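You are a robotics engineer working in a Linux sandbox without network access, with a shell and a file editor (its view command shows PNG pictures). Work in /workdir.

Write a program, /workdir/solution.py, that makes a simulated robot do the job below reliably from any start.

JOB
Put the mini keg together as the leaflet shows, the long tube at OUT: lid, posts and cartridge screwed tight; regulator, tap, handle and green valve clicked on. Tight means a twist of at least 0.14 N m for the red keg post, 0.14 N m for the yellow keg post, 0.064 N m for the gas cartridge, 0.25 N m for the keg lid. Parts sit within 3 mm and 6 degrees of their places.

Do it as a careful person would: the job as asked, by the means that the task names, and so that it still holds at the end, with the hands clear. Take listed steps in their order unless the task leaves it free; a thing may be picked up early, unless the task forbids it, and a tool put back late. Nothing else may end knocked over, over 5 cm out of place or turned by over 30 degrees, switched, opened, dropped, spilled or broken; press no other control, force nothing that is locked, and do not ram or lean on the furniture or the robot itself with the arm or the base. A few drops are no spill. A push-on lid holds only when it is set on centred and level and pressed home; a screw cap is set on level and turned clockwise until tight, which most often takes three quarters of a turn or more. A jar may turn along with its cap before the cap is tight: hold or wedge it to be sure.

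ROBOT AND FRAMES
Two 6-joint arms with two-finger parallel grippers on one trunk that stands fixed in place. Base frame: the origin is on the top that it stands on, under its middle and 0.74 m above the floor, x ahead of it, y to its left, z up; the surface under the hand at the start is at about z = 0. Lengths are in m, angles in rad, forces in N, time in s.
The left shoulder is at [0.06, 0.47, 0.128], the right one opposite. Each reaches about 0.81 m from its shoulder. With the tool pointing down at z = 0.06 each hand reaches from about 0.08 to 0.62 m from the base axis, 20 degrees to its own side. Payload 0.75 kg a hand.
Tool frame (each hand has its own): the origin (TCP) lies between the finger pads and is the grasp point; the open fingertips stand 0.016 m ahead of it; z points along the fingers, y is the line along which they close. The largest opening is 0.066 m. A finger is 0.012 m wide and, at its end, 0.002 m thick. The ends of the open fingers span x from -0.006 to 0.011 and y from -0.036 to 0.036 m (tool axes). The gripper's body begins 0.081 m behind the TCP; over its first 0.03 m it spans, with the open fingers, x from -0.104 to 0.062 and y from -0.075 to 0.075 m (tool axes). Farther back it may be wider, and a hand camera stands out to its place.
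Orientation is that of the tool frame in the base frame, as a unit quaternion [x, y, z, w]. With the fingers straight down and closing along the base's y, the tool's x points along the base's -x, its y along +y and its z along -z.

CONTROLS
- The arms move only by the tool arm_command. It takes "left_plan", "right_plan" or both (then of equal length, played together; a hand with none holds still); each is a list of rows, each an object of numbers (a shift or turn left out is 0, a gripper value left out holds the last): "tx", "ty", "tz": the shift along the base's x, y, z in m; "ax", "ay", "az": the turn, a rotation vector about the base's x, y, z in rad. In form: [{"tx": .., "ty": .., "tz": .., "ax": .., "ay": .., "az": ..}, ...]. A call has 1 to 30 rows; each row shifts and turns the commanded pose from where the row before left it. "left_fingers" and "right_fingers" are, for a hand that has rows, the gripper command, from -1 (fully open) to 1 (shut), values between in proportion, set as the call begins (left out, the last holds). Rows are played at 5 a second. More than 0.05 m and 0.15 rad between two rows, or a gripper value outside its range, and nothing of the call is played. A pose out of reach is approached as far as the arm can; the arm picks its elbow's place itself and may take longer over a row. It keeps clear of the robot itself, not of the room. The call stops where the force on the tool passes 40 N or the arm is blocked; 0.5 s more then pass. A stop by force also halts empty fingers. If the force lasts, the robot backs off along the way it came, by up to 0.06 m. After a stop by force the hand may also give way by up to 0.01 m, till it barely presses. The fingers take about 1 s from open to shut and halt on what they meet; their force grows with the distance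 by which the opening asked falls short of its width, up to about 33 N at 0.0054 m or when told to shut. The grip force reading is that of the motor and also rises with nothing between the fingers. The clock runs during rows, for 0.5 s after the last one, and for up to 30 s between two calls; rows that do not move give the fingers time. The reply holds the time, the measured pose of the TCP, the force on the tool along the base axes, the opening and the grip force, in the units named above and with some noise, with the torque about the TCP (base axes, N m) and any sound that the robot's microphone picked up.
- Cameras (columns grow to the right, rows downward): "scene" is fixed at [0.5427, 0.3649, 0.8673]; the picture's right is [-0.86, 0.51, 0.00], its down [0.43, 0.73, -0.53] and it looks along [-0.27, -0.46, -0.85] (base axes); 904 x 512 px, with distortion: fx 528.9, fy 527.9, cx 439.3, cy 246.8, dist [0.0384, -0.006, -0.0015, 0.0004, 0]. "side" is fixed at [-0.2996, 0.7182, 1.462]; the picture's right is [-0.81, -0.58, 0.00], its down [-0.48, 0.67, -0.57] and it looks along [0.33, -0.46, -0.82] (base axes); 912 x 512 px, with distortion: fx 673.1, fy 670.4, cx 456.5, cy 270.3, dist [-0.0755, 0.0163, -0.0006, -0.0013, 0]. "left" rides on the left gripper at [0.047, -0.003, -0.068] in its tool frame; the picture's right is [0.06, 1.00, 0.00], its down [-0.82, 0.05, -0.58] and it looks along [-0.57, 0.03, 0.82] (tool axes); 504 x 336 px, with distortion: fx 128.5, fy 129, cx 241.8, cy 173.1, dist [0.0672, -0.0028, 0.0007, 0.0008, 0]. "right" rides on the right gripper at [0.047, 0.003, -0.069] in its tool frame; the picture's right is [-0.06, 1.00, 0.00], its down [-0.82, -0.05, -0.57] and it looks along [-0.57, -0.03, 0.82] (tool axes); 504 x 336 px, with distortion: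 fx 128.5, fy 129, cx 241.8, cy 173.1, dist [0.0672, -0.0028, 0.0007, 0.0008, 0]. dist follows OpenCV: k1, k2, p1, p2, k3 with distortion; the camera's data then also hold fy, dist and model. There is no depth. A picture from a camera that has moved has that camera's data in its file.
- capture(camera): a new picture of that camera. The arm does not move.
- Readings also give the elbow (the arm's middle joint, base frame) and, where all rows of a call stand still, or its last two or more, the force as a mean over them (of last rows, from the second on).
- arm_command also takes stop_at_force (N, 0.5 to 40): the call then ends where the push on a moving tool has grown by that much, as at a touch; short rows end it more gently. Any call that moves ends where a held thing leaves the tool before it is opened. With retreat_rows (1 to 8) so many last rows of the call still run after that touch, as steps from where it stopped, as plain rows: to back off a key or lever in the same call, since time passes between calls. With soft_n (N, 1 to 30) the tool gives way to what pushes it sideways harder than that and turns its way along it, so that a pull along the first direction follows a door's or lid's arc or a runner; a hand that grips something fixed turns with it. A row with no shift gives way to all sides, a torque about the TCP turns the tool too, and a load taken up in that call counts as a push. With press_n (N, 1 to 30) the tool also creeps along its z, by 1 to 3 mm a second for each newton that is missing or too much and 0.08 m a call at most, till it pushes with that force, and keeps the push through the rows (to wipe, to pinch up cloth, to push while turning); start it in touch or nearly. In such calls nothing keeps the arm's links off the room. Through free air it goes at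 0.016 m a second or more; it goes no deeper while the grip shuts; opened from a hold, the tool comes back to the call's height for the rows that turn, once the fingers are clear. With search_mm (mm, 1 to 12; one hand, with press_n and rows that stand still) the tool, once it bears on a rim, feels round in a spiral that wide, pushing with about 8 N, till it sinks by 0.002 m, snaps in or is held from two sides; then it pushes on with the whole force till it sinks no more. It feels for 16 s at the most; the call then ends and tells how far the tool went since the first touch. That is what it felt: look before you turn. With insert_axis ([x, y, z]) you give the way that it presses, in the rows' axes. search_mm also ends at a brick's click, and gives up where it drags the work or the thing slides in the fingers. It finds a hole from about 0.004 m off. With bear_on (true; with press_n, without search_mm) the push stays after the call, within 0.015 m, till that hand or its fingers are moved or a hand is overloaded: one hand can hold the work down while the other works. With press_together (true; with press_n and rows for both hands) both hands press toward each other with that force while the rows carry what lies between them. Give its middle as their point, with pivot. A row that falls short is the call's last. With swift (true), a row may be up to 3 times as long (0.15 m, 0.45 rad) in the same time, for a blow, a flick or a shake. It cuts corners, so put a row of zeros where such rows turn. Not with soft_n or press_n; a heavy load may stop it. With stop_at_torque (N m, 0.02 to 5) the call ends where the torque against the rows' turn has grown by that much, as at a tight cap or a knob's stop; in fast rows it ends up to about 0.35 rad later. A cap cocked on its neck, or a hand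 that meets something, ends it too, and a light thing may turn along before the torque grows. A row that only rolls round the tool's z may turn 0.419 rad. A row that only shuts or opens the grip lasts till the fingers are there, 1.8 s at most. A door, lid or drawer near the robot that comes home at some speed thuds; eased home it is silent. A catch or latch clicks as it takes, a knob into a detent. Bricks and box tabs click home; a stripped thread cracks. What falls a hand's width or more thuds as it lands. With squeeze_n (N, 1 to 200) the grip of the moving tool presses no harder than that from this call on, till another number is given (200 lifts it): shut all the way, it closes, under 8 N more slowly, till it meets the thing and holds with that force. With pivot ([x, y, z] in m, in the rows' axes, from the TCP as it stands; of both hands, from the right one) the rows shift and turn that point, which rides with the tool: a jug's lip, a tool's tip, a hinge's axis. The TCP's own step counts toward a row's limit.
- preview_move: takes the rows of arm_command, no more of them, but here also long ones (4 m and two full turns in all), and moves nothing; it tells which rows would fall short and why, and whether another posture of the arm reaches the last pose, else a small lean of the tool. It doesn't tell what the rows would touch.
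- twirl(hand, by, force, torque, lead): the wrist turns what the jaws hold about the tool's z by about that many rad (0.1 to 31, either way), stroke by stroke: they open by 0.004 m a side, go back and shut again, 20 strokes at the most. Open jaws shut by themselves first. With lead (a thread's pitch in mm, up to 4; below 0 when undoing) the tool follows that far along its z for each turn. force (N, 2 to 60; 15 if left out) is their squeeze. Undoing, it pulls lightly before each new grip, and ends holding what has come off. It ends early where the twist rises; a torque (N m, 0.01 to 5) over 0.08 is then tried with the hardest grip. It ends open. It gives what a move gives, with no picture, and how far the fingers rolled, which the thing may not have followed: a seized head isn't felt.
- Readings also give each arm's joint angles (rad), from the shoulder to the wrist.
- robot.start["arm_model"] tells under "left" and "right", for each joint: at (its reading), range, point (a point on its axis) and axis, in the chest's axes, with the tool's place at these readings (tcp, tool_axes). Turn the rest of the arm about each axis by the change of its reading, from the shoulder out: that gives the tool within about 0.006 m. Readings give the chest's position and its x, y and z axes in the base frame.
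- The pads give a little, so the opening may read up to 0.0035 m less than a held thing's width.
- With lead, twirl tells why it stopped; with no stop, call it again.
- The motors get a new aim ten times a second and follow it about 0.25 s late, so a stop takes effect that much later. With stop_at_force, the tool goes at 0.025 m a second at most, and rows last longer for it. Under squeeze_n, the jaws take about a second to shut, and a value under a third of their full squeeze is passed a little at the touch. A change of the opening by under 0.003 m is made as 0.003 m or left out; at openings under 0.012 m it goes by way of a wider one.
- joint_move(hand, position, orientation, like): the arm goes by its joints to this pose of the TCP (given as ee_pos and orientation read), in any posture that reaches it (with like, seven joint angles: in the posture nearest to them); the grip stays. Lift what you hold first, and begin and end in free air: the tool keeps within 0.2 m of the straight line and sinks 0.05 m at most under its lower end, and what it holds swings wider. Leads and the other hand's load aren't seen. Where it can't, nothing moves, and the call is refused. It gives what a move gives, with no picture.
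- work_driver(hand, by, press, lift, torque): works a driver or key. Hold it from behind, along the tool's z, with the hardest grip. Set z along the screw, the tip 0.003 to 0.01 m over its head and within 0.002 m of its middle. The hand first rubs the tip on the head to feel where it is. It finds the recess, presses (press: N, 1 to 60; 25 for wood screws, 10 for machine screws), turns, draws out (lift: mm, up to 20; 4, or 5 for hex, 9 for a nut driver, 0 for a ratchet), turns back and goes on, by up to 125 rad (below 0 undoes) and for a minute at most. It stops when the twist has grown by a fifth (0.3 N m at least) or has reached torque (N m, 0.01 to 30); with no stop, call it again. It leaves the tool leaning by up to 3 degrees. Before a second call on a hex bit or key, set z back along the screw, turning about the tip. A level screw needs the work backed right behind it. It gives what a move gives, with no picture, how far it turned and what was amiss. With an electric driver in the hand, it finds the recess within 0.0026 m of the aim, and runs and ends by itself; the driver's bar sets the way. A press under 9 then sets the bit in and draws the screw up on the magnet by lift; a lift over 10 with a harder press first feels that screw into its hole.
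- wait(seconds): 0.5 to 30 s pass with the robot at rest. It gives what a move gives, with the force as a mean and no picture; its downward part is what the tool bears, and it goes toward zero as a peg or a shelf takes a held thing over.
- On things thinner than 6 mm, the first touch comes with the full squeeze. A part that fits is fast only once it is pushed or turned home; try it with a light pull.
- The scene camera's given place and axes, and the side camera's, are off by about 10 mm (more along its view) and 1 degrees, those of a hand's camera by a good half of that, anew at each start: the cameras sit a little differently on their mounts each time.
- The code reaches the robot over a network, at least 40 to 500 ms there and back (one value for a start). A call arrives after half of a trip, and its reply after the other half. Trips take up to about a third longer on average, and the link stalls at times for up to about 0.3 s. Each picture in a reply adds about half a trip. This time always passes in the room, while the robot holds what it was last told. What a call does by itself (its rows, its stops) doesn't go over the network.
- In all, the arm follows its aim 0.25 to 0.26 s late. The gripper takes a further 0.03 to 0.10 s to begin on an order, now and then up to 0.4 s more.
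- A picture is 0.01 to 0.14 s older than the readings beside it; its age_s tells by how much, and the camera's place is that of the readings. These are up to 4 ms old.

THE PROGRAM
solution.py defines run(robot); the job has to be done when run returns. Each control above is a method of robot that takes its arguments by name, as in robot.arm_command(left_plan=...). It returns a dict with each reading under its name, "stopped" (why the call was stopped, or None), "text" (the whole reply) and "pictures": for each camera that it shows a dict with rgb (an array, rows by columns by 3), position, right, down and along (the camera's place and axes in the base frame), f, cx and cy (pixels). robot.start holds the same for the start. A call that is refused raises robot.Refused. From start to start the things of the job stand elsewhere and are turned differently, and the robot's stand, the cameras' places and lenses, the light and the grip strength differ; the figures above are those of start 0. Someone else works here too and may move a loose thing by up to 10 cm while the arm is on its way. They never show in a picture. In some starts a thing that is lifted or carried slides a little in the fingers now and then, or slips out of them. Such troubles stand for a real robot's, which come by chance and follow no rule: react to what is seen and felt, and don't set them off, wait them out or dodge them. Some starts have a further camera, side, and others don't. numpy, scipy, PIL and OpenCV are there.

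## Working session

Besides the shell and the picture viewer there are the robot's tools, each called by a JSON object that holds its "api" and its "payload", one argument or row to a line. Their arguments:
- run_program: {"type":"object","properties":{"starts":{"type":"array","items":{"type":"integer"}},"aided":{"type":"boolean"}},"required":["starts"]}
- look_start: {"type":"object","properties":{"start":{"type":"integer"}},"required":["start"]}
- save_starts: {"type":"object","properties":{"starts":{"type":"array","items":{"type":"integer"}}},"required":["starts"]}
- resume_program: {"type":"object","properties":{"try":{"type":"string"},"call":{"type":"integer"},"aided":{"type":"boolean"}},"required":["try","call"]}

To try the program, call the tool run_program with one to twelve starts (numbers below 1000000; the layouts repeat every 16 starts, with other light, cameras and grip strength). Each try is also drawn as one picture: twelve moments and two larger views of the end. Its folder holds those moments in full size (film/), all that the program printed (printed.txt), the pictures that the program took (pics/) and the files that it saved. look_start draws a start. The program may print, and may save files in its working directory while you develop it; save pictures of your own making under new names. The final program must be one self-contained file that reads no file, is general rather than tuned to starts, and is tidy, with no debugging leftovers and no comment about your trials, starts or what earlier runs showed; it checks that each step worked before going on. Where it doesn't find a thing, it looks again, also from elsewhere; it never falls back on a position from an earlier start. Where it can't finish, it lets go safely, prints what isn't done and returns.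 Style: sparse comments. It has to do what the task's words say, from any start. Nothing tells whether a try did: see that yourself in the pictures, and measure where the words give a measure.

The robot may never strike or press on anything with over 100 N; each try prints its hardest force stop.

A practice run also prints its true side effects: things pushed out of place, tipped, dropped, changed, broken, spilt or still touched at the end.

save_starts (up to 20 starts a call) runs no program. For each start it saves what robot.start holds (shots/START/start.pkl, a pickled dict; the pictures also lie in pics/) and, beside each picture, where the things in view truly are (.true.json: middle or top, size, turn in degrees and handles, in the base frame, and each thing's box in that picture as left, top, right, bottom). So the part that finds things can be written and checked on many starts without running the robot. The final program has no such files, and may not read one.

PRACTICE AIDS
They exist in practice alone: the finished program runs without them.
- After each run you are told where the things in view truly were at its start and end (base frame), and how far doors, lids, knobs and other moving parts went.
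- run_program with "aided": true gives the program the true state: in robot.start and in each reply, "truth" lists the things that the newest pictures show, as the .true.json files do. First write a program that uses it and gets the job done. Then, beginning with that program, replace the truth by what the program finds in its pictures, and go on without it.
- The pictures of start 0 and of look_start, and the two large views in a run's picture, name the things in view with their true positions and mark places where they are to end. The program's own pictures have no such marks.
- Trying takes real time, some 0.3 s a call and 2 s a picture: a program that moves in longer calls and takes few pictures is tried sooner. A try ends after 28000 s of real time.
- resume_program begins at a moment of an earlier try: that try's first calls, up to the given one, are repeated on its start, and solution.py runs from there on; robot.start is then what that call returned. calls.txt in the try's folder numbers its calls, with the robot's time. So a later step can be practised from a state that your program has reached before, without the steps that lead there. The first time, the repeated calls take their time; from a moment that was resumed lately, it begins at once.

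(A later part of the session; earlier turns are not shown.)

```bash
cd /workdir; cat src/00_geometry.py src/10_vision.py
```

```text
"""Puts the mini keg together with two arms, guided by their hand cameras."""
import itertools

import cv2
import numpy as np

MM = 1e-3
DEG = np.pi / 180
UP = np.array([0., 0., 1.])
X, Y, Z = range(3)


class Trouble(Exception):
    """A step didn't work out."""


# ---------------------------------------------------------------- geometry

def norm(v):
    return np.linalg.norm(v, axis=-1)


def unit(v):
    return np.asarray(v, float) / (norm(v)[..., None] + 1e-12)


def wrap(angle):
    return (angle + np.pi) % (2 * np.pi) - np.pi


def turn(axis, angle):
    R = np.zeros(np.shape(angle) + (3, 3))
    i, j = (axis + 1) % 3, (axis + 2) % 3
    R[..., axis, axis] = 1
    R[..., i, i] = R[..., j, j] = np.cos(angle)
    R[..., j, i] = np.sin(angle)
    R[..., i, j] = -np.sin(angle)
    return R


def rotation(vector):
    return cv2.Rodrigues(np.array(vector, float))[0]


def rotvec(R):
    sine = np.array([R[2, 1] - R[1, 2], R[0, 2] - R[2, 0], R[1, 0] - R[0, 1]]) / 2
    cosine = (np.trace(R) - 1) / 2
    if cosine < -0.9:
        return cv2.Rodrigues(np.array(R))[0].ravel()
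    return unit(sine) * np.arctan2(norm(sine), cosine)


def angle_between(a, b):
    return np.arctan2(norm(np.cross(a, b)), np.sum(np.multiply(a, b), -1))


def frame(R=np.eye(3), p=(0., 0., 0.)):
    T = np.zeros(np.broadcast_shapes(np.shape(R)[:-2], np.shape(p)[:-1]) + (4, 4))
    T[..., :3, :3], T[..., :3, 3], T[..., 3, 3] = R, p, 1
    return T


def shift(x=0., y=0., z=0.):
    return frame(p=np.stack(np.broadcast_arrays(x, y, z), -1))


def spin(angle):
    return frame(turn(Z, angle))


def inverse(T):
    R = np.swapaxes(T[..., :3, :3], -1, -2)
    return frame(R, -(R @ T[..., :3, 3:])[..., 0])


def carry(T, points):
    """Points (n x 3, or a single one) taken through one frame or a stack of frames."""
    if np.ndim(points) == 1:
        return T[..., :3, :3] @ np.asarray(points, float) + T[..., :3, 3]
    offset = T[:3, 3] if T.ndim == 2 else T[..., None, :3, 3]
    return points @ np.swapaxes(T[..., :3, :3], -1, -2) + offset


def nudged(T, step, about):
    """T shifted by step[:3] and turned by step[3:] about a point, all in the outer axes."""
    R = rotation(step[3:])
    return frame(R, about + step[:3] - R @ about) @ T


def difference(A, B, about):
    """The step for which nudged(A, step, about) is B."""
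    D = B @ inverse(A)
    return np.r_[carry(D, about) - about, rotvec(D[:3, :3])]


def ring(radius, count, z=0.):
    a = np.arange(count) * 2 * np.pi / count
    return np.stack([radius * np.cos(a), radius * np.sin(a), np.full(count, z)], 1)


def grid(*axes):
    return np.stack(np.meshgrid(*axes, indexing='ij'), -1).reshape(-1, len(axes))


def span(reach, step):
    return np.arange(-round(reach / step), round(reach / step) + 1) * step
# ---------------------------------------------------------------- pictures and edge models

class Picture:
    def __init__(self, data):
        self.rgb = data['rgb']
        self.size = np.array(self.rgb.shape[1::-1])
        self.focal = np.array([data['f'], data.get('fy', data['f'])])
        self.centre = np.array([data['cx'], data['cy']])
        self.dist = data.get('dist', np.zeros(5))
        u, _, v = np.linalg.svd(np.array([data['right'], data['down'], data['along']]).T)
        self.pose = frame(u @ v, data['position'])
        self.free = np.ones(self.rgb.shape[:2], np.uint8)
        self.cache = {}

    @property
    def eye(self):
        return self.pose[:3, 3]

    def pixels(self, Q):
        z = np.maximum(Q[..., 2], 1e-4)
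        x, y = np.clip(Q[..., 0] / z, -2.6, 2.6), np.clip(Q[..., 1] / z, -2.6, 2.6)
        k1, k2, p1, p2, k3 = self.dist
        r = x * x + y * y
        u = x * k + 2 * p1 * x * y + p2 * (r + 2 * x * x)
        v = y * k + 2 * p2 * x * y + p1 * (r + 2 * y * y)
        return np.stack([u, v], -1) * self.focal + self.centre

    def project(self, P):
        return self.pixels((P - self.eye) @ self.pose[:3, :3])

    def rays(self, uv):
        Q = np.ones(np.shape(uv)[:-1] + (3,))
        Q[..., :2] = (uv - self.centre) / self.focal
        for _ in range(20):
            Q[..., :2] += 0.7 * (uv - self.pixels(Q)) / self.focal
        return unit(Q @ self.pose[:3, :3].T)

    def on_level(self, uv, z):
        d = self.rays(uv)
        return self.eye + d * ((z - self.eye[2]) / np.minimum(d[..., 2], -1e-3))[..., None]

    def shows(self, uv):
        inside = ((uv > 3) & (uv < self.size - 4)).all(-1)
        return inside & (sample(self.free, uv, cv2.INTER_NEAREST) > 0)

    def gradient(self):
        """Slopes along u (three channels) and v (three more) of brightness and colour."""
        if 'gradient' not in self.cache:
            r, g, b = cv2.split(cv2.GaussianBlur(self.rgb.astype(np.float32), (0, 0), 0.6))
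            F = cv2.merge([(r + g + b) / 120, (r - b) / 40, (2 * g - r - b) / 60])
            self.cache['gradient'] = cv2.Scharr(F, -1, 1, 0) / 32, cv2.Scharr(F, -1, 0, 1) / 32
        return self.cache['gradient']

    def slope(self, uv, normal, sign=0):
        """Strength of an edge across normal; with sign, only of one that brightens that way."""
        du, dv = (sample(g, uv) for g in self.gradient())
        across = du * normal[..., :1] + dv * normal[..., 1:]
        along = du * normal[..., 1:] - dv * normal[..., :1]
        strength = np.maximum(norm(across) - 0.7 * norm(along), 0)
        return strength * (sign * across[..., 0] >= 0)


def sample(image, uv, mode=cv2.INTER_LINEAR):
    flat = np.asarray(uv, np.float32).reshape(-1, 2)
    count = len(flat)
    flat = np.resize(flat, (count // 512 + 1, 512, 2))
    out = cv2.remap(image, flat, None, mode, borderMode=cv2.BORDER_REPLICATE)
    return out.reshape((-1,) + image.shape[2:])[:count].reshape(np.shape(uv)[:-1] + image.shape[2:])


class Lathe:
    """A body of revolution. Its profile (r, z in mm) runs up the outside and down any bore."""

    def __init__(self, profile, place=np.eye(4), soft=(), seen=True):
        self.v = np.array(profile, float) * MM
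        self.place, self.seen = place, seen
        self.sharp = [i for i in range(len(self.v)) if self.v[i, 0] > 0 and i not in soft]
        self.d = np.diff(self.v, axis=0)
        self.n = unit(self.d[:, ::-1] * [1, -1])
        self.middle = carry(place, [0, 0, self.v[:, 1].mean()])

    def outline(self, eye, step):
        """Points, with their tangents, on the rims and contours that face the eye."""
        c = carry(inverse(self.place), eye)
        rho, phi = np.hypot(c[0], c[1]), np.arctan2(c[1], c[0])
        limit = (self.n * self.v[:-1]).sum(1) - self.n[:, 1] * c[2]
        points, tangents = [np.zeros((0, 3))], [np.zeros((0, 3))]
        for i in self.sharp if self.seen else ():
            way = ring(1, int(np.clip(2 * np.pi * self.v[i, 0] / step, 8, 120)))
            a, b = max(i - 1, 0), min(i, len(self.n) - 1)
            fa, fb = (self.n[k, 0] * (way @ c) > limit[k] for k in (a, b))
            convex = self.n[a, 0] * self.n[b, 1] >= self.n[a, 1] * self.n[b, 0]
            way = way[fa | fb if convex else fa & fb]
            points.append(way * self.v[i, 0] + UP * self.v[i, 1])
            tangents.append(way[:, [1, 0, 2]] * [-1, 1, 0])
        for i in range(len(self.n)) if self.seen else ():
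            count = int(norm(self.d[i]) / step + 0.3)
            if not count or abs(limit[i]) >= self.n[i, 0] * rho:
                continue
            rz = self.v[i] + self.d[i] * (np.arange(count)[:, None] + 0.5) / count
            for a in phi + np.array([1, -1]) * np.arccos(limit[i] / (self.n[i, 0] * rho)):
                plane = np.array([[np.cos(a), np.sin(a), 0], UP])
                points.append(rz @ plane)
                tangents.append(np.tile(unit(self.d[i]) @ plane, (count, 1)))
        return carry(self.place, np.vstack(points)), np.vstack(tangents) @ self.place[:3, :3].T

    def hit(self, eye, rays):
        """How far each ray gets before it meets the body."""
        c, d = carry(inverse(self.place), eye), rays @ self.place[:3, :3]
        (r0, z0), (dr, dz) = self.v[:-1].T, self.d.T
        flat = np.abs(dz) < 1e-7
        k = np.where(flat, 0, dr / np.where(flat, 1, dz))
        dd, cd, cc = (d[:, :2] ** 2).sum(1)[:, None], (d[:, :2] @ c[:2])[:, None], c[:2] @ c[:2]
        e, g = r0 + k * (c[2] - z0), k * d[:, 2:]
        with np.errstate(all='ignore'):
            t = (z0 - c[2]) / d[:, 2:]
            u = (np.sqrt(cc + 2 * t * cd + t * t * dd) - r0) / dr
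            best = np.where(flat & (t > 0) & (u >= 0) & (u <= 1), t, np.inf)
            A, B = dd - g * g, cd - e * g
            root = np.sqrt(B * B - A * (cc - e * e))
            for t in ((-B - root) / A, (-B + root) / A):
                u = (c[2] + t * d[:, 2:] - z0) / dz
                best = np.where(~flat & (t > 0) & (u >= 0) & (u <= 1) & (t < best), t, best)
        return best.min(1)


class Lines:
    """Straight edges between corners (mm); they hide nothing."""

    def __init__(self, corners, closed=True):
        self.v = np.array(list(corners) + list(corners[:1] if closed else []), float) * MM
        self.middle = self.v.mean(0)

    def outline(self, eye, step):
        points, tangents = [], []
        for a, b in zip(self.v, self.v[1:]):
            count = int(np.clip(norm(b - a) / step, 2, 40))
            points.append(a + (b - a) * np.arange(1, count + 1)[:, None] / (count + 1))
            tangents.append(np.tile(unit(b - a), (count, 1)))
        return np.vstack(points), np.vstack(tangents)

    def hit(self, eye, rays):
        return np.full(len(rays), np.inf)


def hidden(eye, points, blockers):
    """Which points lie behind one of the (bodies, pose) pairs."""
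    out = np.zeros(len(points), bool)
    for bodies, T in blockers:
        back = inverse(T)
        origin = carry(back, eye)
        way = carry(back, points) - origin
        for body in bodies:
            out |= body.hit(origin, unit(way)) < norm(way) - 0.6 * MM
    return out


def edge_points(picture, bodies, T, blockers=(), spacing=2.5):
    """The edges of bodies at pose T that the picture can show: points and tangents."""
    eye = carry(inverse(T), picture.eye)
    found = [b.outline(eye, spacing * max(norm(eye - b.middle), 0.03) / picture.focal[0])
             for b in bodies]
    P = carry(T, np.vstack([p for p, _ in found]))
    t = np.vstack([t for _, t in found]) @ T[:3, :3].T
    keep = picture.shows(picture.project(P))
    P, t = P[keep], t[keep]
    keep = ~hidden(picture.eye, P, [(bodies, T), *blockers])
    return P[keep], t[keep]


def edge_normals(picture, P, t):
    uv = picture.project(P)
    way = unit(picture.project(P + 1e-4 * t) - uv)
    return uv, way[..., ::-1] * [-1, 1]


def nearest_edges(picture, uv, normal, reach, sign=0):
    """For each point, the offset in pixels to the likeliest edge along its normal, and its strength."""
    s = span(reach + 0.5, 0.5)
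    g = picture.slope(uv[:, None] + s[:, None] * normal[:, None], normal[:, None], sign)
    left, mid, right = g[:, :-2], g[:, 1:-1], g[:, 2:]
    peaks = np.where((mid >= left) & (mid > right), mid, 0)
    k = (np.sqrt(peaks) * np.exp(-(s[1:-1] / reach) ** 2)).argmax(1)
    at = np.arange(len(k)), k
    bend = np.minimum(left[at] - 2 * mid[at] + right[at], -1e-9)
    return s[k + 1] + 0.5 * np.clip(0.5 * (left[at] - right[at]) / bend, -0.5, 0.5), peaks[at]


class Match:
    """Model edges set against those of one picture, as a linear problem in the model's pose."""

    def __init__(self, picture, P, t, about, reach, sign=0):
        self.uv, normal = edge_normals(picture, P, t)
        self.offset, strength = nearest_edges(picture, self.uv, normal, reach, sign)
        self.trust = np.clip(strength / 0.2, 0, 1) ** 2
        self.reach = reach
        pull = np.stack([((picture.project(P + 1e-5 * e) - self.uv) * normal).sum(1) / 1e-5
                         for e in np.eye(3)], 1)
        self.J = np.hstack([pull, np.cross(P - about, pull)])

    def equations(self, step, slack):
        """Normal equations; slack is how far the camera may be off its place (m, rad)."""
        miss = self.offset - self.J @ step
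        weight = self.trust / (1 + (miss / (0.3 * self.reach)) ** 2)
        H, b = self.J.T @ (self.J * weight[:, None]), self.J.T @ (weight * self.offset)
        ease = np.linalg.inv(np.eye(6) + H * np.repeat(slack, 3) ** 2)
        return ease @ H, ease @ b

    def support(self, step):
        return self.trust * np.exp(-((self.offset - self.J @ step) / 0.8) ** 2)


class Fit:
    """A pose fitted to edges in one or more pictures.

    edges(picture, T) gives the model's edge points; doubt (6 deviations along axes) is how far
    the pose may stray from T while it turns about the model's point pivot."""

    def __init__(self, pictures, edges, T, pivot, doubt, reaches=(4, 3, 2, 1.5), axes=np.eye(3),
                 slack=(0.15 * MM, 0.002), sign=0):
        basis = np.kron(np.eye(2), axes)
        prior = basis @ np.diag(1 / np.square(doubt)) @ basis.T
        self.pose = T
        for reach in reaches:
            about = carry(self.pose, pivot)
            matches = [Match(p, *edges(p, self.pose), about, reach, sign) for p in pictures]
            home, step = difference(self.pose, T, about), np.zeros(6)
            for _ in range(5):
                self.H, b = (sum(e) for e in zip(*(m.equations(step, slack) for m in matches)))
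                step = np.linalg.solve(self.H + prior, b + prior @ home)
            self.pose = nudged(self.pose, step, about)
        self.about = carry(self.pose, pivot)
        self.alone = nudged(self.pose, np.linalg.solve(self.H + prior / 100, b - self.H @ step),
                            self.about)
        self.spread = np.sqrt(np.diag(np.linalg.inv(self.H + prior)))
        support = np.concatenate([m.support(step) for m in matches])
        self.count = len(support)
        self.score = support.sum() / (self.count + 5)
```

```bash
cd /workdir; cat src/20_hand.py src/30_kinds.py
```

```text
# ---------------------------------------------------------------- the robot's shape

UPPER_ARM, FOREARM, HAND = np.array([0.05955, 0., 0.3]), 0.3, 0.1997
TOOL = np.array([[0., 0., 1.], [0., 1., 0.], [-1., 0., 0.]])
JOINT_LOW = np.array([-1.2, -1.3, 0.42, -2.9, 0.28, -2.93])
JOINT_HIGH = np.array([1.2, 1.1, 2.75, 2.9, 2.05, 2.93])
WIDE = 0.066
TIP = np.array([3., 0., 16.]) * MM

# One finger in tool axes (mm), y counted from its own tip: edges in sight, then cross-sections
# (z, least and most x, least and most y).
FINGER_EDGES = [((-1.28, 0.21, 16.), (7.23, 0.22, 16.), 5),
                ((8.24, 1.46, 16.34), (18.85, 25., -37.54), 14),
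                ((-26.39, 6.92, -52.23), (-1.53, 0.2, 16.01), 16),
                ((18.35, 7.22, -52.42), (10.09, 6.05, -43.53), 4),
                ((-19.58, 8.04, -72.), (-19.17, 7.86, -60.), 4)]
FINGER_CUTS = np.array([(16, -1.5, 8, 0.2, 2), (-37.5, -21, 19, 5.4, 25), (-43, -23, 24.5, 6, 27),
                        (-52, -27, 24.5, 7, 28), (-58, -24, 22, 7.5, 28), (-81, -20, 18.5, 8, 28)])
# Balls (x, y, z, radius in mm) that cover the rail, the motor and both camera housings.
BODY_BALLS = np.array(
    [(0, y, -95, 18) for y in range(-60, 61, 20)] + [(0, 0, z, 36) for z in (-125, -160, -195)]
    + [(50, 0, -76, 15), (46, 0, -94, 13), (28, 0, -104, 14), (-45, 0, -135, 20)]
    + [(x, y, z, 18) for x, z in ((-74, -102), (-92, -104), (-92, -128)) for y in (-10, 10)]) * MM


def finger_corners(heights):
    z = np.array(heights, float)
    x0, x1, y0, y1 = (np.interp(-z, -FINGER_CUTS[:, 0], c) for c in FINGER_CUTS.T[1:])
    return np.vstack([np.stack([x, y, z], 1) for x in (x0, (x0 + x1) / 2, x1) for y in (y0, y1)]) * MM


def both_fingers(points, opening):
    one = points + [0, opening / 2, 0]
    return np.vstack([one, one * [1, -1, 1]])


def hand_balls(opening):
    points = both_fingers(finger_corners((16, 10, 2, -8, -20, -37, -52, -70)), opening)
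    return np.vstack([np.c_[points, np.zeros(len(points))], BODY_BALLS])


def finger_edges(opening):
    P = np.vstack([np.linspace(a, b, n + 2)[1:-1] for a, b, n in FINGER_EDGES]) * MM
    t = np.vstack([np.tile(unit(np.subtract(b, a)), (n, 1)) for a, b, n in FINGER_EDGES])
    return both_fingers(P, opening), np.vstack([t, t * [-1, 1, -1]])


def mask_fingers(picture, tool, opening):
    picture.free[:] = 1
    for heights in (np.linspace(16, -52, 18), np.linspace(-37, -72, 12)):
        for points in np.split(both_fingers(finger_corners(heights), opening), 2):
            uv = picture.project(carry(tool, points)).round().astype(np.int32)
            cv2.fillConvexPoly(picture.free, cv2.convexHull(uv), 0)
    picture.free = cv2.erode(picture.free, np.ones((5, 5), np.uint8))


def find_mount(picture, mount, opening):
    """Where the camera truly sits on the hand, from where it sees the fingers."""
    P, t = finger_edges(opening)

    def edges(picture, T):
        keep = picture.shows(picture.project(carry(T, P)))
        return carry(T, P[keep]), t[keep] @ T[:3, :3].T

    picture.pose = mount
    steps = grid(span(12, 2), span(12, 2), span(20, 2)) * MM @ mount[:3, :3].T
    uv, normal = edge_normals(picture, P + steps[:, None], t)
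    score = (np.minimum(picture.slope(uv, normal, -1), 0.4) * picture.shows(uv)).mean(1)
    fits = [Fit([picture], edges, frame(p=step), TIP, np.repeat([5 * MM, 0.015], 3),
                (6, 4, 3, 2, 1.5), slack=(0, 0), sign=-1) for step in steps[np.argsort(-score)[:3]]]
    best = max(fits, key=lambda fit: fit.score)
    return inverse(best.pose) @ mount, best.score


def chain(q):
    """Tool frame, elbow and wrist, seen from the shoulder."""
    upper = turn(Z, q[..., 0]) @ turn(Y, q[..., 1])
    fore = upper @ turn(Y, q[..., 2] - np.pi / 2)
    hand = fore @ turn(X, q[..., 3]) @ turn(Y, q[..., 4]) @ turn(X, q[..., 5])
    elbow = upper @ UPPER_ARM
    wrist = elbow + fore[..., 0] * FOREARM
    return frame(hand @ TOOL, wrist + hand[..., 0] * HAND), elbow, wrist


def unchain(T):
    """Joint angles for tool frames seen from the shoulder; nan where out of reach."""
    w = T[..., :3, 3] - T[..., :3, 2] * HAND
    upper, bend, d = norm(UPPER_ARM), np.arctan2(UPPER_ARM[0], UPPER_ARM[2]), norm(w)
    with np.errstate(invalid='ignore'):
        lift = np.arccos((upper ** 2 + d * d - FOREARM ** 2) / (2 * upper * d))
        fold = np.arccos((upper ** 2 + FOREARM ** 2 - d * d) / (2 * upper * FOREARM))
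    waist = np.arctan2(w[..., 1], w[..., 0])
    shoulder = np.arctan2(norm(w[..., :2]), w[..., 2]) - lift - bend
    elbow = np.pi - fold + bend
    fore = turn(Z, waist) @ turn(Y, shoulder + elbow - np.pi / 2)
    M = np.swapaxes(fore, -1, -2) @ T[..., :3, :3] @ TOOL.T
    return np.stack([waist, shoulder, elbow, np.arctan2(M[..., 1, 0], -M[..., 2, 0]),
                     np.arccos(np.clip(M[..., 0, 0], -1, 1)),
                     np.arctan2(M[..., 0, 1], M[..., 0, 2])], -1)


def jacobian(q, point=np.zeros(3)):
    """How a point of the tool shifts, and how the tool turns, with each joint."""
    T, *moved = chain(q + np.vstack([np.zeros(6), 1e-5 * np.eye(6)]))[0]
    return np.array([difference(T, M, carry(T, point)) for M in moved]).T / 1e-5


def weight_moments(q):
    """The arm's own weight as a moment on the shoulder and on the elbow (N m)."""
    T, elbow, wrist = chain(q)
    out = turn(Z, q[..., 0])[..., 0]
    e, w, z = ((v * out).sum(-1) for v in (elbow, wrist, T[..., :3, 2]))
    on_elbow = 14.4 * (w - e) + 0.67 * z
    return np.stack([on_elbow + 25.2 * e, on_elbow], -1)


def tool_frame(point, heading, tilt=0.):
    """The tool at a point with its camera's side facing heading; tilt leans the hand that way."""
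    return frame(turn(Z, heading) @ turn(Y, tilt) @ np.diag([1., -1., -1.]), point)
# ---------------------------------------------------------------- the things of the job

class Solid:
    """A box, or a cylinder along its z, that the arms keep clear of."""

    def __init__(self, place, half, round=False):
        self.place, self.half, self.round = place, np.array(half), round

    def distance(self, points, T=np.eye(4)):
        P = np.abs(carry(inverse(T @ self.place), points))
        a, b, c = (P[..., k] - self.half[k] for k in range(3))
        if self.round:
            a, b = np.hypot(P[..., 0], P[..., 1]) - self.half[0], -1.
        outside = np.sqrt(sum(np.maximum(d, 0) ** 2 for d in (a, b, c)))
        return outside + np.minimum(np.maximum(np.maximum(a, b), c), 0)


def drum(radius, z0, z1, place=np.eye(4)):
    half = np.array([radius, radius, (z1 - z0) / 2]) * MM
    return Solid(place @ shift(z=(z0 + z1) / 2 * MM), half, round=True)


def box(low, high, place=np.eye(4)):
    low, high = np.array(low) * MM, np.array(high) * MM
    return Solid(place @ frame(p=(low + high) / 2), (high - low) / 2)


def rectangle(x, y, z, half_x, half_y):
    return Lines([(x + a * half_x, y + b * half_y, z) for a, b in ((-1, -1), (1, -1), (1, 1), (-1, 1))])


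class Kind:
    """The shape of a thing: bodies give its edges, solids its bulk."""

    def __init__(self, name, bodies, solids, middle):
        self.name, self.bodies, self.solids = name, bodies, solids
        self.middle = np.array(middle) * MM


class Thing:
    def __init__(self, kind, pose):
        self.kind, self.pose = kind, pose

    @property
    def middle(self):
        return carry(self.pose, self.kind.middle)

    def distance(self, points):
        return np.min([s.distance(points, self.pose) for s in self.kind.solids], axis=0)


DECK, PORT_X, PORT_TOP, NECK_TOP = 114., 59., 124., 126.
LABEL = np.array([47.6, -34., DECK])
PORT = [(7, DECK), (7, PORT_TOP), (4.6, PORT_TOP), (4.6, 90)]
KEG = Kind('keg', [
    Lathe([(0, 0), (88, 0), (88, 15), (84.7, 15), (84.7, 108), (82, DECK), (18.7, DECK),
           (18.7, NECK_TOP), (16.6, NECK_TOP), (16.6, 60)], soft=(3, 6, 9)),
    Lathe(PORT, shift(-PORT_X * MM), soft=(0, 3)), Lathe(PORT, shift(PORT_X * MM), soft=(0, 3)),
    rectangle(*LABEL * [-1, 1, 1], 12, 6.5), rectangle(*LABEL, 12, 6.5)],
    [drum(88, 0, 16), drum(85, 0, DECK), drum(19, 0, NECK_TOP),
     drum(7, 0, PORT_TOP, shift(-PORT_X * MM)), drum(7, 0, PORT_TOP, shift(PORT_X * MM))],
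    (0, 0, DECK))
```

```bash
cd /workdir; cat src/40_arm.py
```

```text
# ---------------------------------------------------------------- moving

SAG = np.array([0., -2.2, -2., 0., 0., 0.]) * 1e-3
FRICTION = np.array([2., 1.4, 1.4, 3., 3., 3.]) * 1e-3
ROW_SHIFT, ROW_TURN = 0.048, 0.145
JOINT_COST = np.array([2.5, 2.5, 2., 1., 1.2, 0.8])


class Stopped(Trouble):
    """The robot ended a move by itself."""


def usable(q, spare=0.):
    with np.errstate(invalid='ignore'):
        inside = ((q > JOINT_LOW + spare) & (q < JOINT_HIGH - spare)).all(-1)
        return inside & (q[..., 4] < 1.94 + 0.11 * np.cos(q[..., 5]) - spare)


def effort(a, b):
    return norm((a - b) * JOINT_COST)


class Arm:
    def __init__(self, world, side):
        self.world, self.side = world, side
        start = world.reading
        model = start['arm_model'][side]
        axes = np.array(model['axis'])
        self.signs = np.array([1, 1, 1, -1, 1, -1]) if axes[0, 2] < 0 else np.ones(6)
        self.signs[0] = np.sign(axes[0, 2])
        self.shoulder = np.round(np.add(model['point'][1], start['chest position']), 3)
        self.facing = -np.sign(self.shoulder[1]) * 0.7
        self.aim = self.nominal(self.angles(model['at']))
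        self.told_mount = inverse(self.aim) @ Picture(start['pictures'][side]).pose
        self.seen_mount = self.told_mount
        self.errors = np.zeros(17)
        self.sag, self.friction = SAG.copy(), FRICTION.copy()
        self.aim_known = False
        self.load = self.grip = None

    def read(self, name):
        return np.array(self.world.reading[f'{self.side}_{name}'])

    def angles(self, reading):
        return np.delete(reading, 2) * self.signs

    @property
    def q(self):
        """The joint angles, sharpened by the finer reading of the tool's position."""
        q = self.angles(self.read('joint angles'))
        J = jacobian(q)[:3]
        miss = self.read('ee_pos') - self.nominal(q)[:3, 3]
        return q + J.T @ np.linalg.solve(J @ J.T + 0.02 * np.eye(3), miss)

    @property
    def opening(self):
        return float(self.read('opening'))

    @property
    def pose(self):
        return self.tool(self.q)

    def nominal(self, q):
        return frame(p=self.shoulder) @ chain(q)[0]

    # errors: joint offsets (6), give under the arm's weight (2), base shift (3), camera mount (6)

    def bent(self, q, errors):
        give = np.zeros(np.shape(q))
        give[..., 1:3] = weight_moments(q) * errors[6:8]
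        return errors[:6] + give

    def tool(self, q, errors=None):
        errors = self.errors if errors is None else errors
        return frame(p=self.shoulder + errors[8:11]) @ chain(q + self.bent(q, errors))[0]

    def mount(self, errors=None):
        return nudged(self.seen_mount, (self.errors if errors is None else errors)[11:], TIP)

    def solve(self, T):
        true = unchain(frame(p=-self.shoulder - self.errors[8:11]) @ T)
        return true - self.bent(true - self.errors[:6], self.errors)

    def reaches(self, q, spare=0.):
        return usable(q - self.facing * np.eye(6)[0], spare)

    def look(self):
        data = self.world.call('capture', camera=self.side)['pictures'][self.side]
        picture = Picture(data)
        picture.arm, picture.opening = self, self.opening
        picture.q = unchain(frame(p=-self.shoulder) @ picture.pose @ inverse(self.told_mount))
        if not np.abs(picture.q - self.q).max() < 0.1:
            picture.q = self.q
        self.place_camera(picture)
        mask_fingers(picture, picture.tool, picture.opening)
        return picture

    def place_camera(self, picture):
        picture.tool = self.tool(picture.q)
        picture.pose = picture.tool @ self.mount()

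    def loads(self, q):
        scale = np.ones(6)
        scale[1:3] = weight_moments(q)
        return scale

    def lead(self, q, sense):
        """How far the motors' aim has to run ahead of joints that move this way."""
        return (self.sag + self.friction * sense) * self.loads(q) + np.eye(6)[1] * 1e-3 * sense

    def send(self, aims, fingers=None, **options):
        """Plays tool frames as rows; returns why the robot stopped, if it did."""
        rows = []
        for T in aims:
            step = difference(self.aim, T, self.aim[:3, 3])
            count = int(max(norm(step[:3]) / ROW_SHIFT, norm(step[3:]) / ROW_TURN)) + 1
            rows += [dict(zip(('tx', 'ty', 'tz', 'ax', 'ay', 'az'), (step / count).tolist()))] * count
            self.aim = T
        if fingers is not None:
            options[f'{self.side}_fingers'] = float(fingers)
        for first in range(0, len(rows), 30):
            reply = self.world.call('arm_command', **{f'{self.side}_plan': rows[first:first + 30]},
                                    **options)
            if reply['stopped']:
                self.aim, self.aim_known = self.nominal(self.q), False
                return reply['stopped']
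        return None

    def follow(self, path, rest=1, free=True, play=3e-3, **options):
        """Goes through joint angles, a row each, and learns the joints' friction on the way."""
        behind, aims = self.q, []
        for q in path:
            behind = np.clip(behind, q - play, q + play)
            sense = (q - behind) / play
            aims.append(q + self.lead(q, sense))
        before = self.q
        stopped = self.send(self.nominal(np.array(aims + aims[-1:] * rest)), **options)
        if stopped and 'stop_at_force' not in options:
            raise Stopped(stopped)
        if free and rest and self.aim_known:
            q = self.q
            moved = (np.abs(sense) > 0.99) & ((q - before) * sense > 3e-3)
            short = np.clip(path[-1] - q, -6e-3, 6e-3) / np.maximum(self.loads(q), 1) * moved
            self.sag += 0.1 * short
            self.friction = np.clip(self.friction + 0.1 * short * sense, FRICTION / 3, FRICTION * 2)
        return stopped

    def line(self, start, goal, step=0.01, step_turn=0.08):
        """Tool frames along the straight way, without its start."""
        way = difference(start, goal, start[:3, 3])
        count = int(max(norm(way[:3]) / step, norm(way[3:]) / step_turn)) + 1
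        return np.array([nudged(start, way * (k + 1) / count, start[:3, 3]) for k in range(count)])

    def slide(self, goal, step=0.01, **options):
        path = self.solve(self.line(self.pose, goal, step))
        if not self.reaches(path, -0.1).all():
            raise Trouble('out of reach')
        return self.follow(path, **options)

    def fix_aim(self):
        """Makes the pose that the robot holds known again. The hand has to be in free air."""
        q = self.q
        T = self.nominal(q + self.lead(q, 0))
        v = rotvec(T[:3, :3])
        quaternion = np.r_[unit(v) * np.sin(norm(v) / 2), np.cos(norm(v) / 2)]
        try:
            self.world.call('joint_move', hand=self.side, position=T[:3, 3].tolist(),
                            orientation=quaternion.tolist(), like=self.read('joint angles').tolist())
        except self.world.robot.Refused:
            return
        self.aim, self.aim_known = T, True

    def travel(self, goal, rest=1, fingers=None):
        """Goes to joint angles on a way that clears everything known."""
        if not self.aim_known and self.room(self.q) > 0.03:
            self.fix_aim()
        stops = self.route(self.q, goal)
        path = []
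        for a, b in zip(stops, stops[1:]):
            probe = self.tool(np.linspace(a, b, 9))
            steps = np.array([difference(A, B, A[:3, 3]) for A, B in zip(probe, probe[1:])])
            pace = 0.025 if self.load else 0.036
            count = int(8 * max(norm(steps[:, :3]).max() / pace, norm(steps[:, 3:]).max() / 0.12)) + 1
            share = np.r_[np.arange(1, count) / count, 1 - 0.25 / count, 1]
            path += list(a + (b - a) * share[:, None])
        self.follow(path, rest, fingers=fingers)

    def route(self, start, goal):
        """The shortest clear way over raised and random stops, checked lazily."""
        ends = np.array([start, goal])
        wanted = np.minimum(self.room(ends) - 2 * MM, 0.025)

        def clear(a, b):
            q = np.linspace(a, b, int(effort(a, b) / 0.07) + 3)
            need = np.minimum((wanted + 0.06 * effort(q[:, None], ends)).min(1), 0.025)
            return (self.room(q) >= need).all()

        if clear(start, goal):
            return ends
        T = self.tool(ends)
        backed = [shift(z=up) @ T @ shift(z=-back) for up in (0, 0.04, 0.09, 0.16) for back in (0, 0.05)]
        nodes = self.solve(np.vstack(backed[1:]))
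        for count in (30, 150):
            mixed = start + (goal - start) * self.world.dice.random((count, 1))
            noise = self.world.dice.normal(size=(count, 6)) * 0.35
            nodes = np.vstack([nodes, mixed + noise - [0, 0.25, 0, 0, 0, 0]])
            nodes = nodes[self.reaches(nodes)]
            nodes = nodes[self.room(nodes) > wanted.min()]
            stops = shortest_way(np.vstack([ends, nodes]), clear)
            if stops is not None:
                return stops
        raise Trouble('no clear way')

    def balls(self, q, opening=None):
        """Centres and radii of balls that cover the hand, the load and the links."""
        hand = hand_balls(self.opening if opening is None else opening)
        _, elbow, wrist = chain(q + self.bent(q, self.errors))
        links = [wrist + (elbow - wrist) * k / 6 for k in range(1, 7)] + [elbow * 0.8, elbow * 0.6]
        centres = [carry(self.tool(q), hand[:, :3]), np.stack(links, -2) + self.shoulder]
        return np.concatenate(centres, -2), np.r_[hand[:, 3], np.full(len(links), 0.04)]

    def room(self, q, opening=None, ignore=()):
        """The least distance from the arm, and from what it holds, to anything else."""
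        centres, radii = self.balls(q, opening)
        if self.load:
            skin = carry(self.tool(q) @ self.grip, self.load.kind.skin)
            centres, radii = np.concatenate([centres, skin], -2), np.r_[radii, np.zeros(skin.shape[-2])]
        return self.world.room(centres, radii, self, (self.load, *ignore))

    def settle(self, goal, point, within=0.5 * MM, height=1 * MM, tries=5):
        """Brings a point of the tool to where goal puts it, mostly with the light wrist joints."""
        target = carry(goal, point)
        weight = 1 / np.array([within, within, height, 0.02, 0.02, 0.05]) * 2.5
        for _ in range(tries):
            q = self.q
            miss = difference(self.tool(q), goal, carry(self.tool(q), point))
            if norm(miss[:2]) < within and abs(miss[2]) < height and norm(miss[3:]) < 0.02:
                break
            J = jacobian(q, point) * weight[:, None]
            stiff = 1 / np.array([3, 2, 4, 20, 20, 20]) * 1e3
            for _ in range(2):
                step = np.linalg.solve(J.T @ J + np.diag(stiff ** 2), J.T @ (weight * miss))
                stiff[:3] = np.where(np.abs(step[:3]) < 1.2e-3, 1e5, 100)
            self.follow([q + step], play=0.7e-3)
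        return target - carry(self.pose, point)

    def set_fingers(self, opening, squeeze=200., rows=1):
        command = np.clip(1 - 2 * opening / WIDE, -1, 1)
        self.send([self.aim] * rows, fingers=command, squeeze_n=squeeze)


def shortest_way(nodes, clear):
    """From nodes[0] to nodes[1] over links that pass clear()."""
    cost = effort(nodes[:, None], nodes) + 0.5
    checked = set()
    for _ in range(150):
        total, came = cost[0].copy(), np.zeros(len(nodes), int)
        for _ in range(4):
            via = total[:, None] + cost
            better = via.min(0) < total
            came, total = np.where(better, via.argmin(0), came), np.minimum(total, via.min(0))
        if not np.isfinite(total[1]):
            return None
        way = [1]
        while way[0]:
            way.insert(0, came[way[0]])
        for a, b in zip(way, way[1:]):
            if (a, b) not in checked and not clear(nodes[a], nodes[b]):
                cost[a, b] = cost[b, a] = np.inf
                break
            checked.add((a, b))
        else:
            return nodes[way]
    return None


class World:
    """The robot and everything that it knows of."""

    def __init__(self, robot):
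        self.robot, self.reading = robot, robot.start
        self.dice = np.random.default_rng(0)
        self.arms = [Arm(self, side) for side in ('right', 'left')]
        fixtures = [drum(50, 0, 60), drum(32, 0, 1000), box((690, -900, 0), (900, 900, 900)),
                    box((-300, -900, 0), (900, -640, 900))]
        for arm in self.arms:
            foot = frame(p=arm.shoulder * [1, 1, 0])
            fixtures += [drum(112, 0, 22, foot), drum(65, 0, 150, foot)]
        self.things = [Thing(Kind('stand and walls', [], fixtures, (0, 0, 0)), np.eye(4))]

    def call(self, control, **arguments):
        reply = getattr(self.robot, control)(**arguments)
        if 'clock' in reply:
            self.reading = reply
        return reply

    def other(self, arm):
        return self.arms[arm is self.arms[0]]

    def room(self, centres, radii, arm, ignore=(), table=True):
        least = np.minimum(centres[..., 2] - radii if table else 0.1, np.full(centres.shape[:-1], 0.1))
        flat = centres.reshape(-1, 3)
        low, high = flat.min(0), flat.max(0)
        for thing in self.things:
            for solid in thing.kind.solids if thing not in ignore else ():
                middle = carry(thing.pose, solid.place[:3, 3])
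                if norm(middle - np.clip(middle, low, high)) < norm(solid.half) + 0.08:
                    least = np.minimum(least, solid.distance(centres, thing.pose) - radii)
        others, sizes = self.other(arm).balls(self.other(arm).q)
        for centre, size in zip(others[::4], sizes[::4]):
            if norm(centre - np.clip(centre, low, high)) < 0.2:
                least = np.minimum(least, norm(centres - centre) - radii - size - 0.04)
        return least.min(-1)
```

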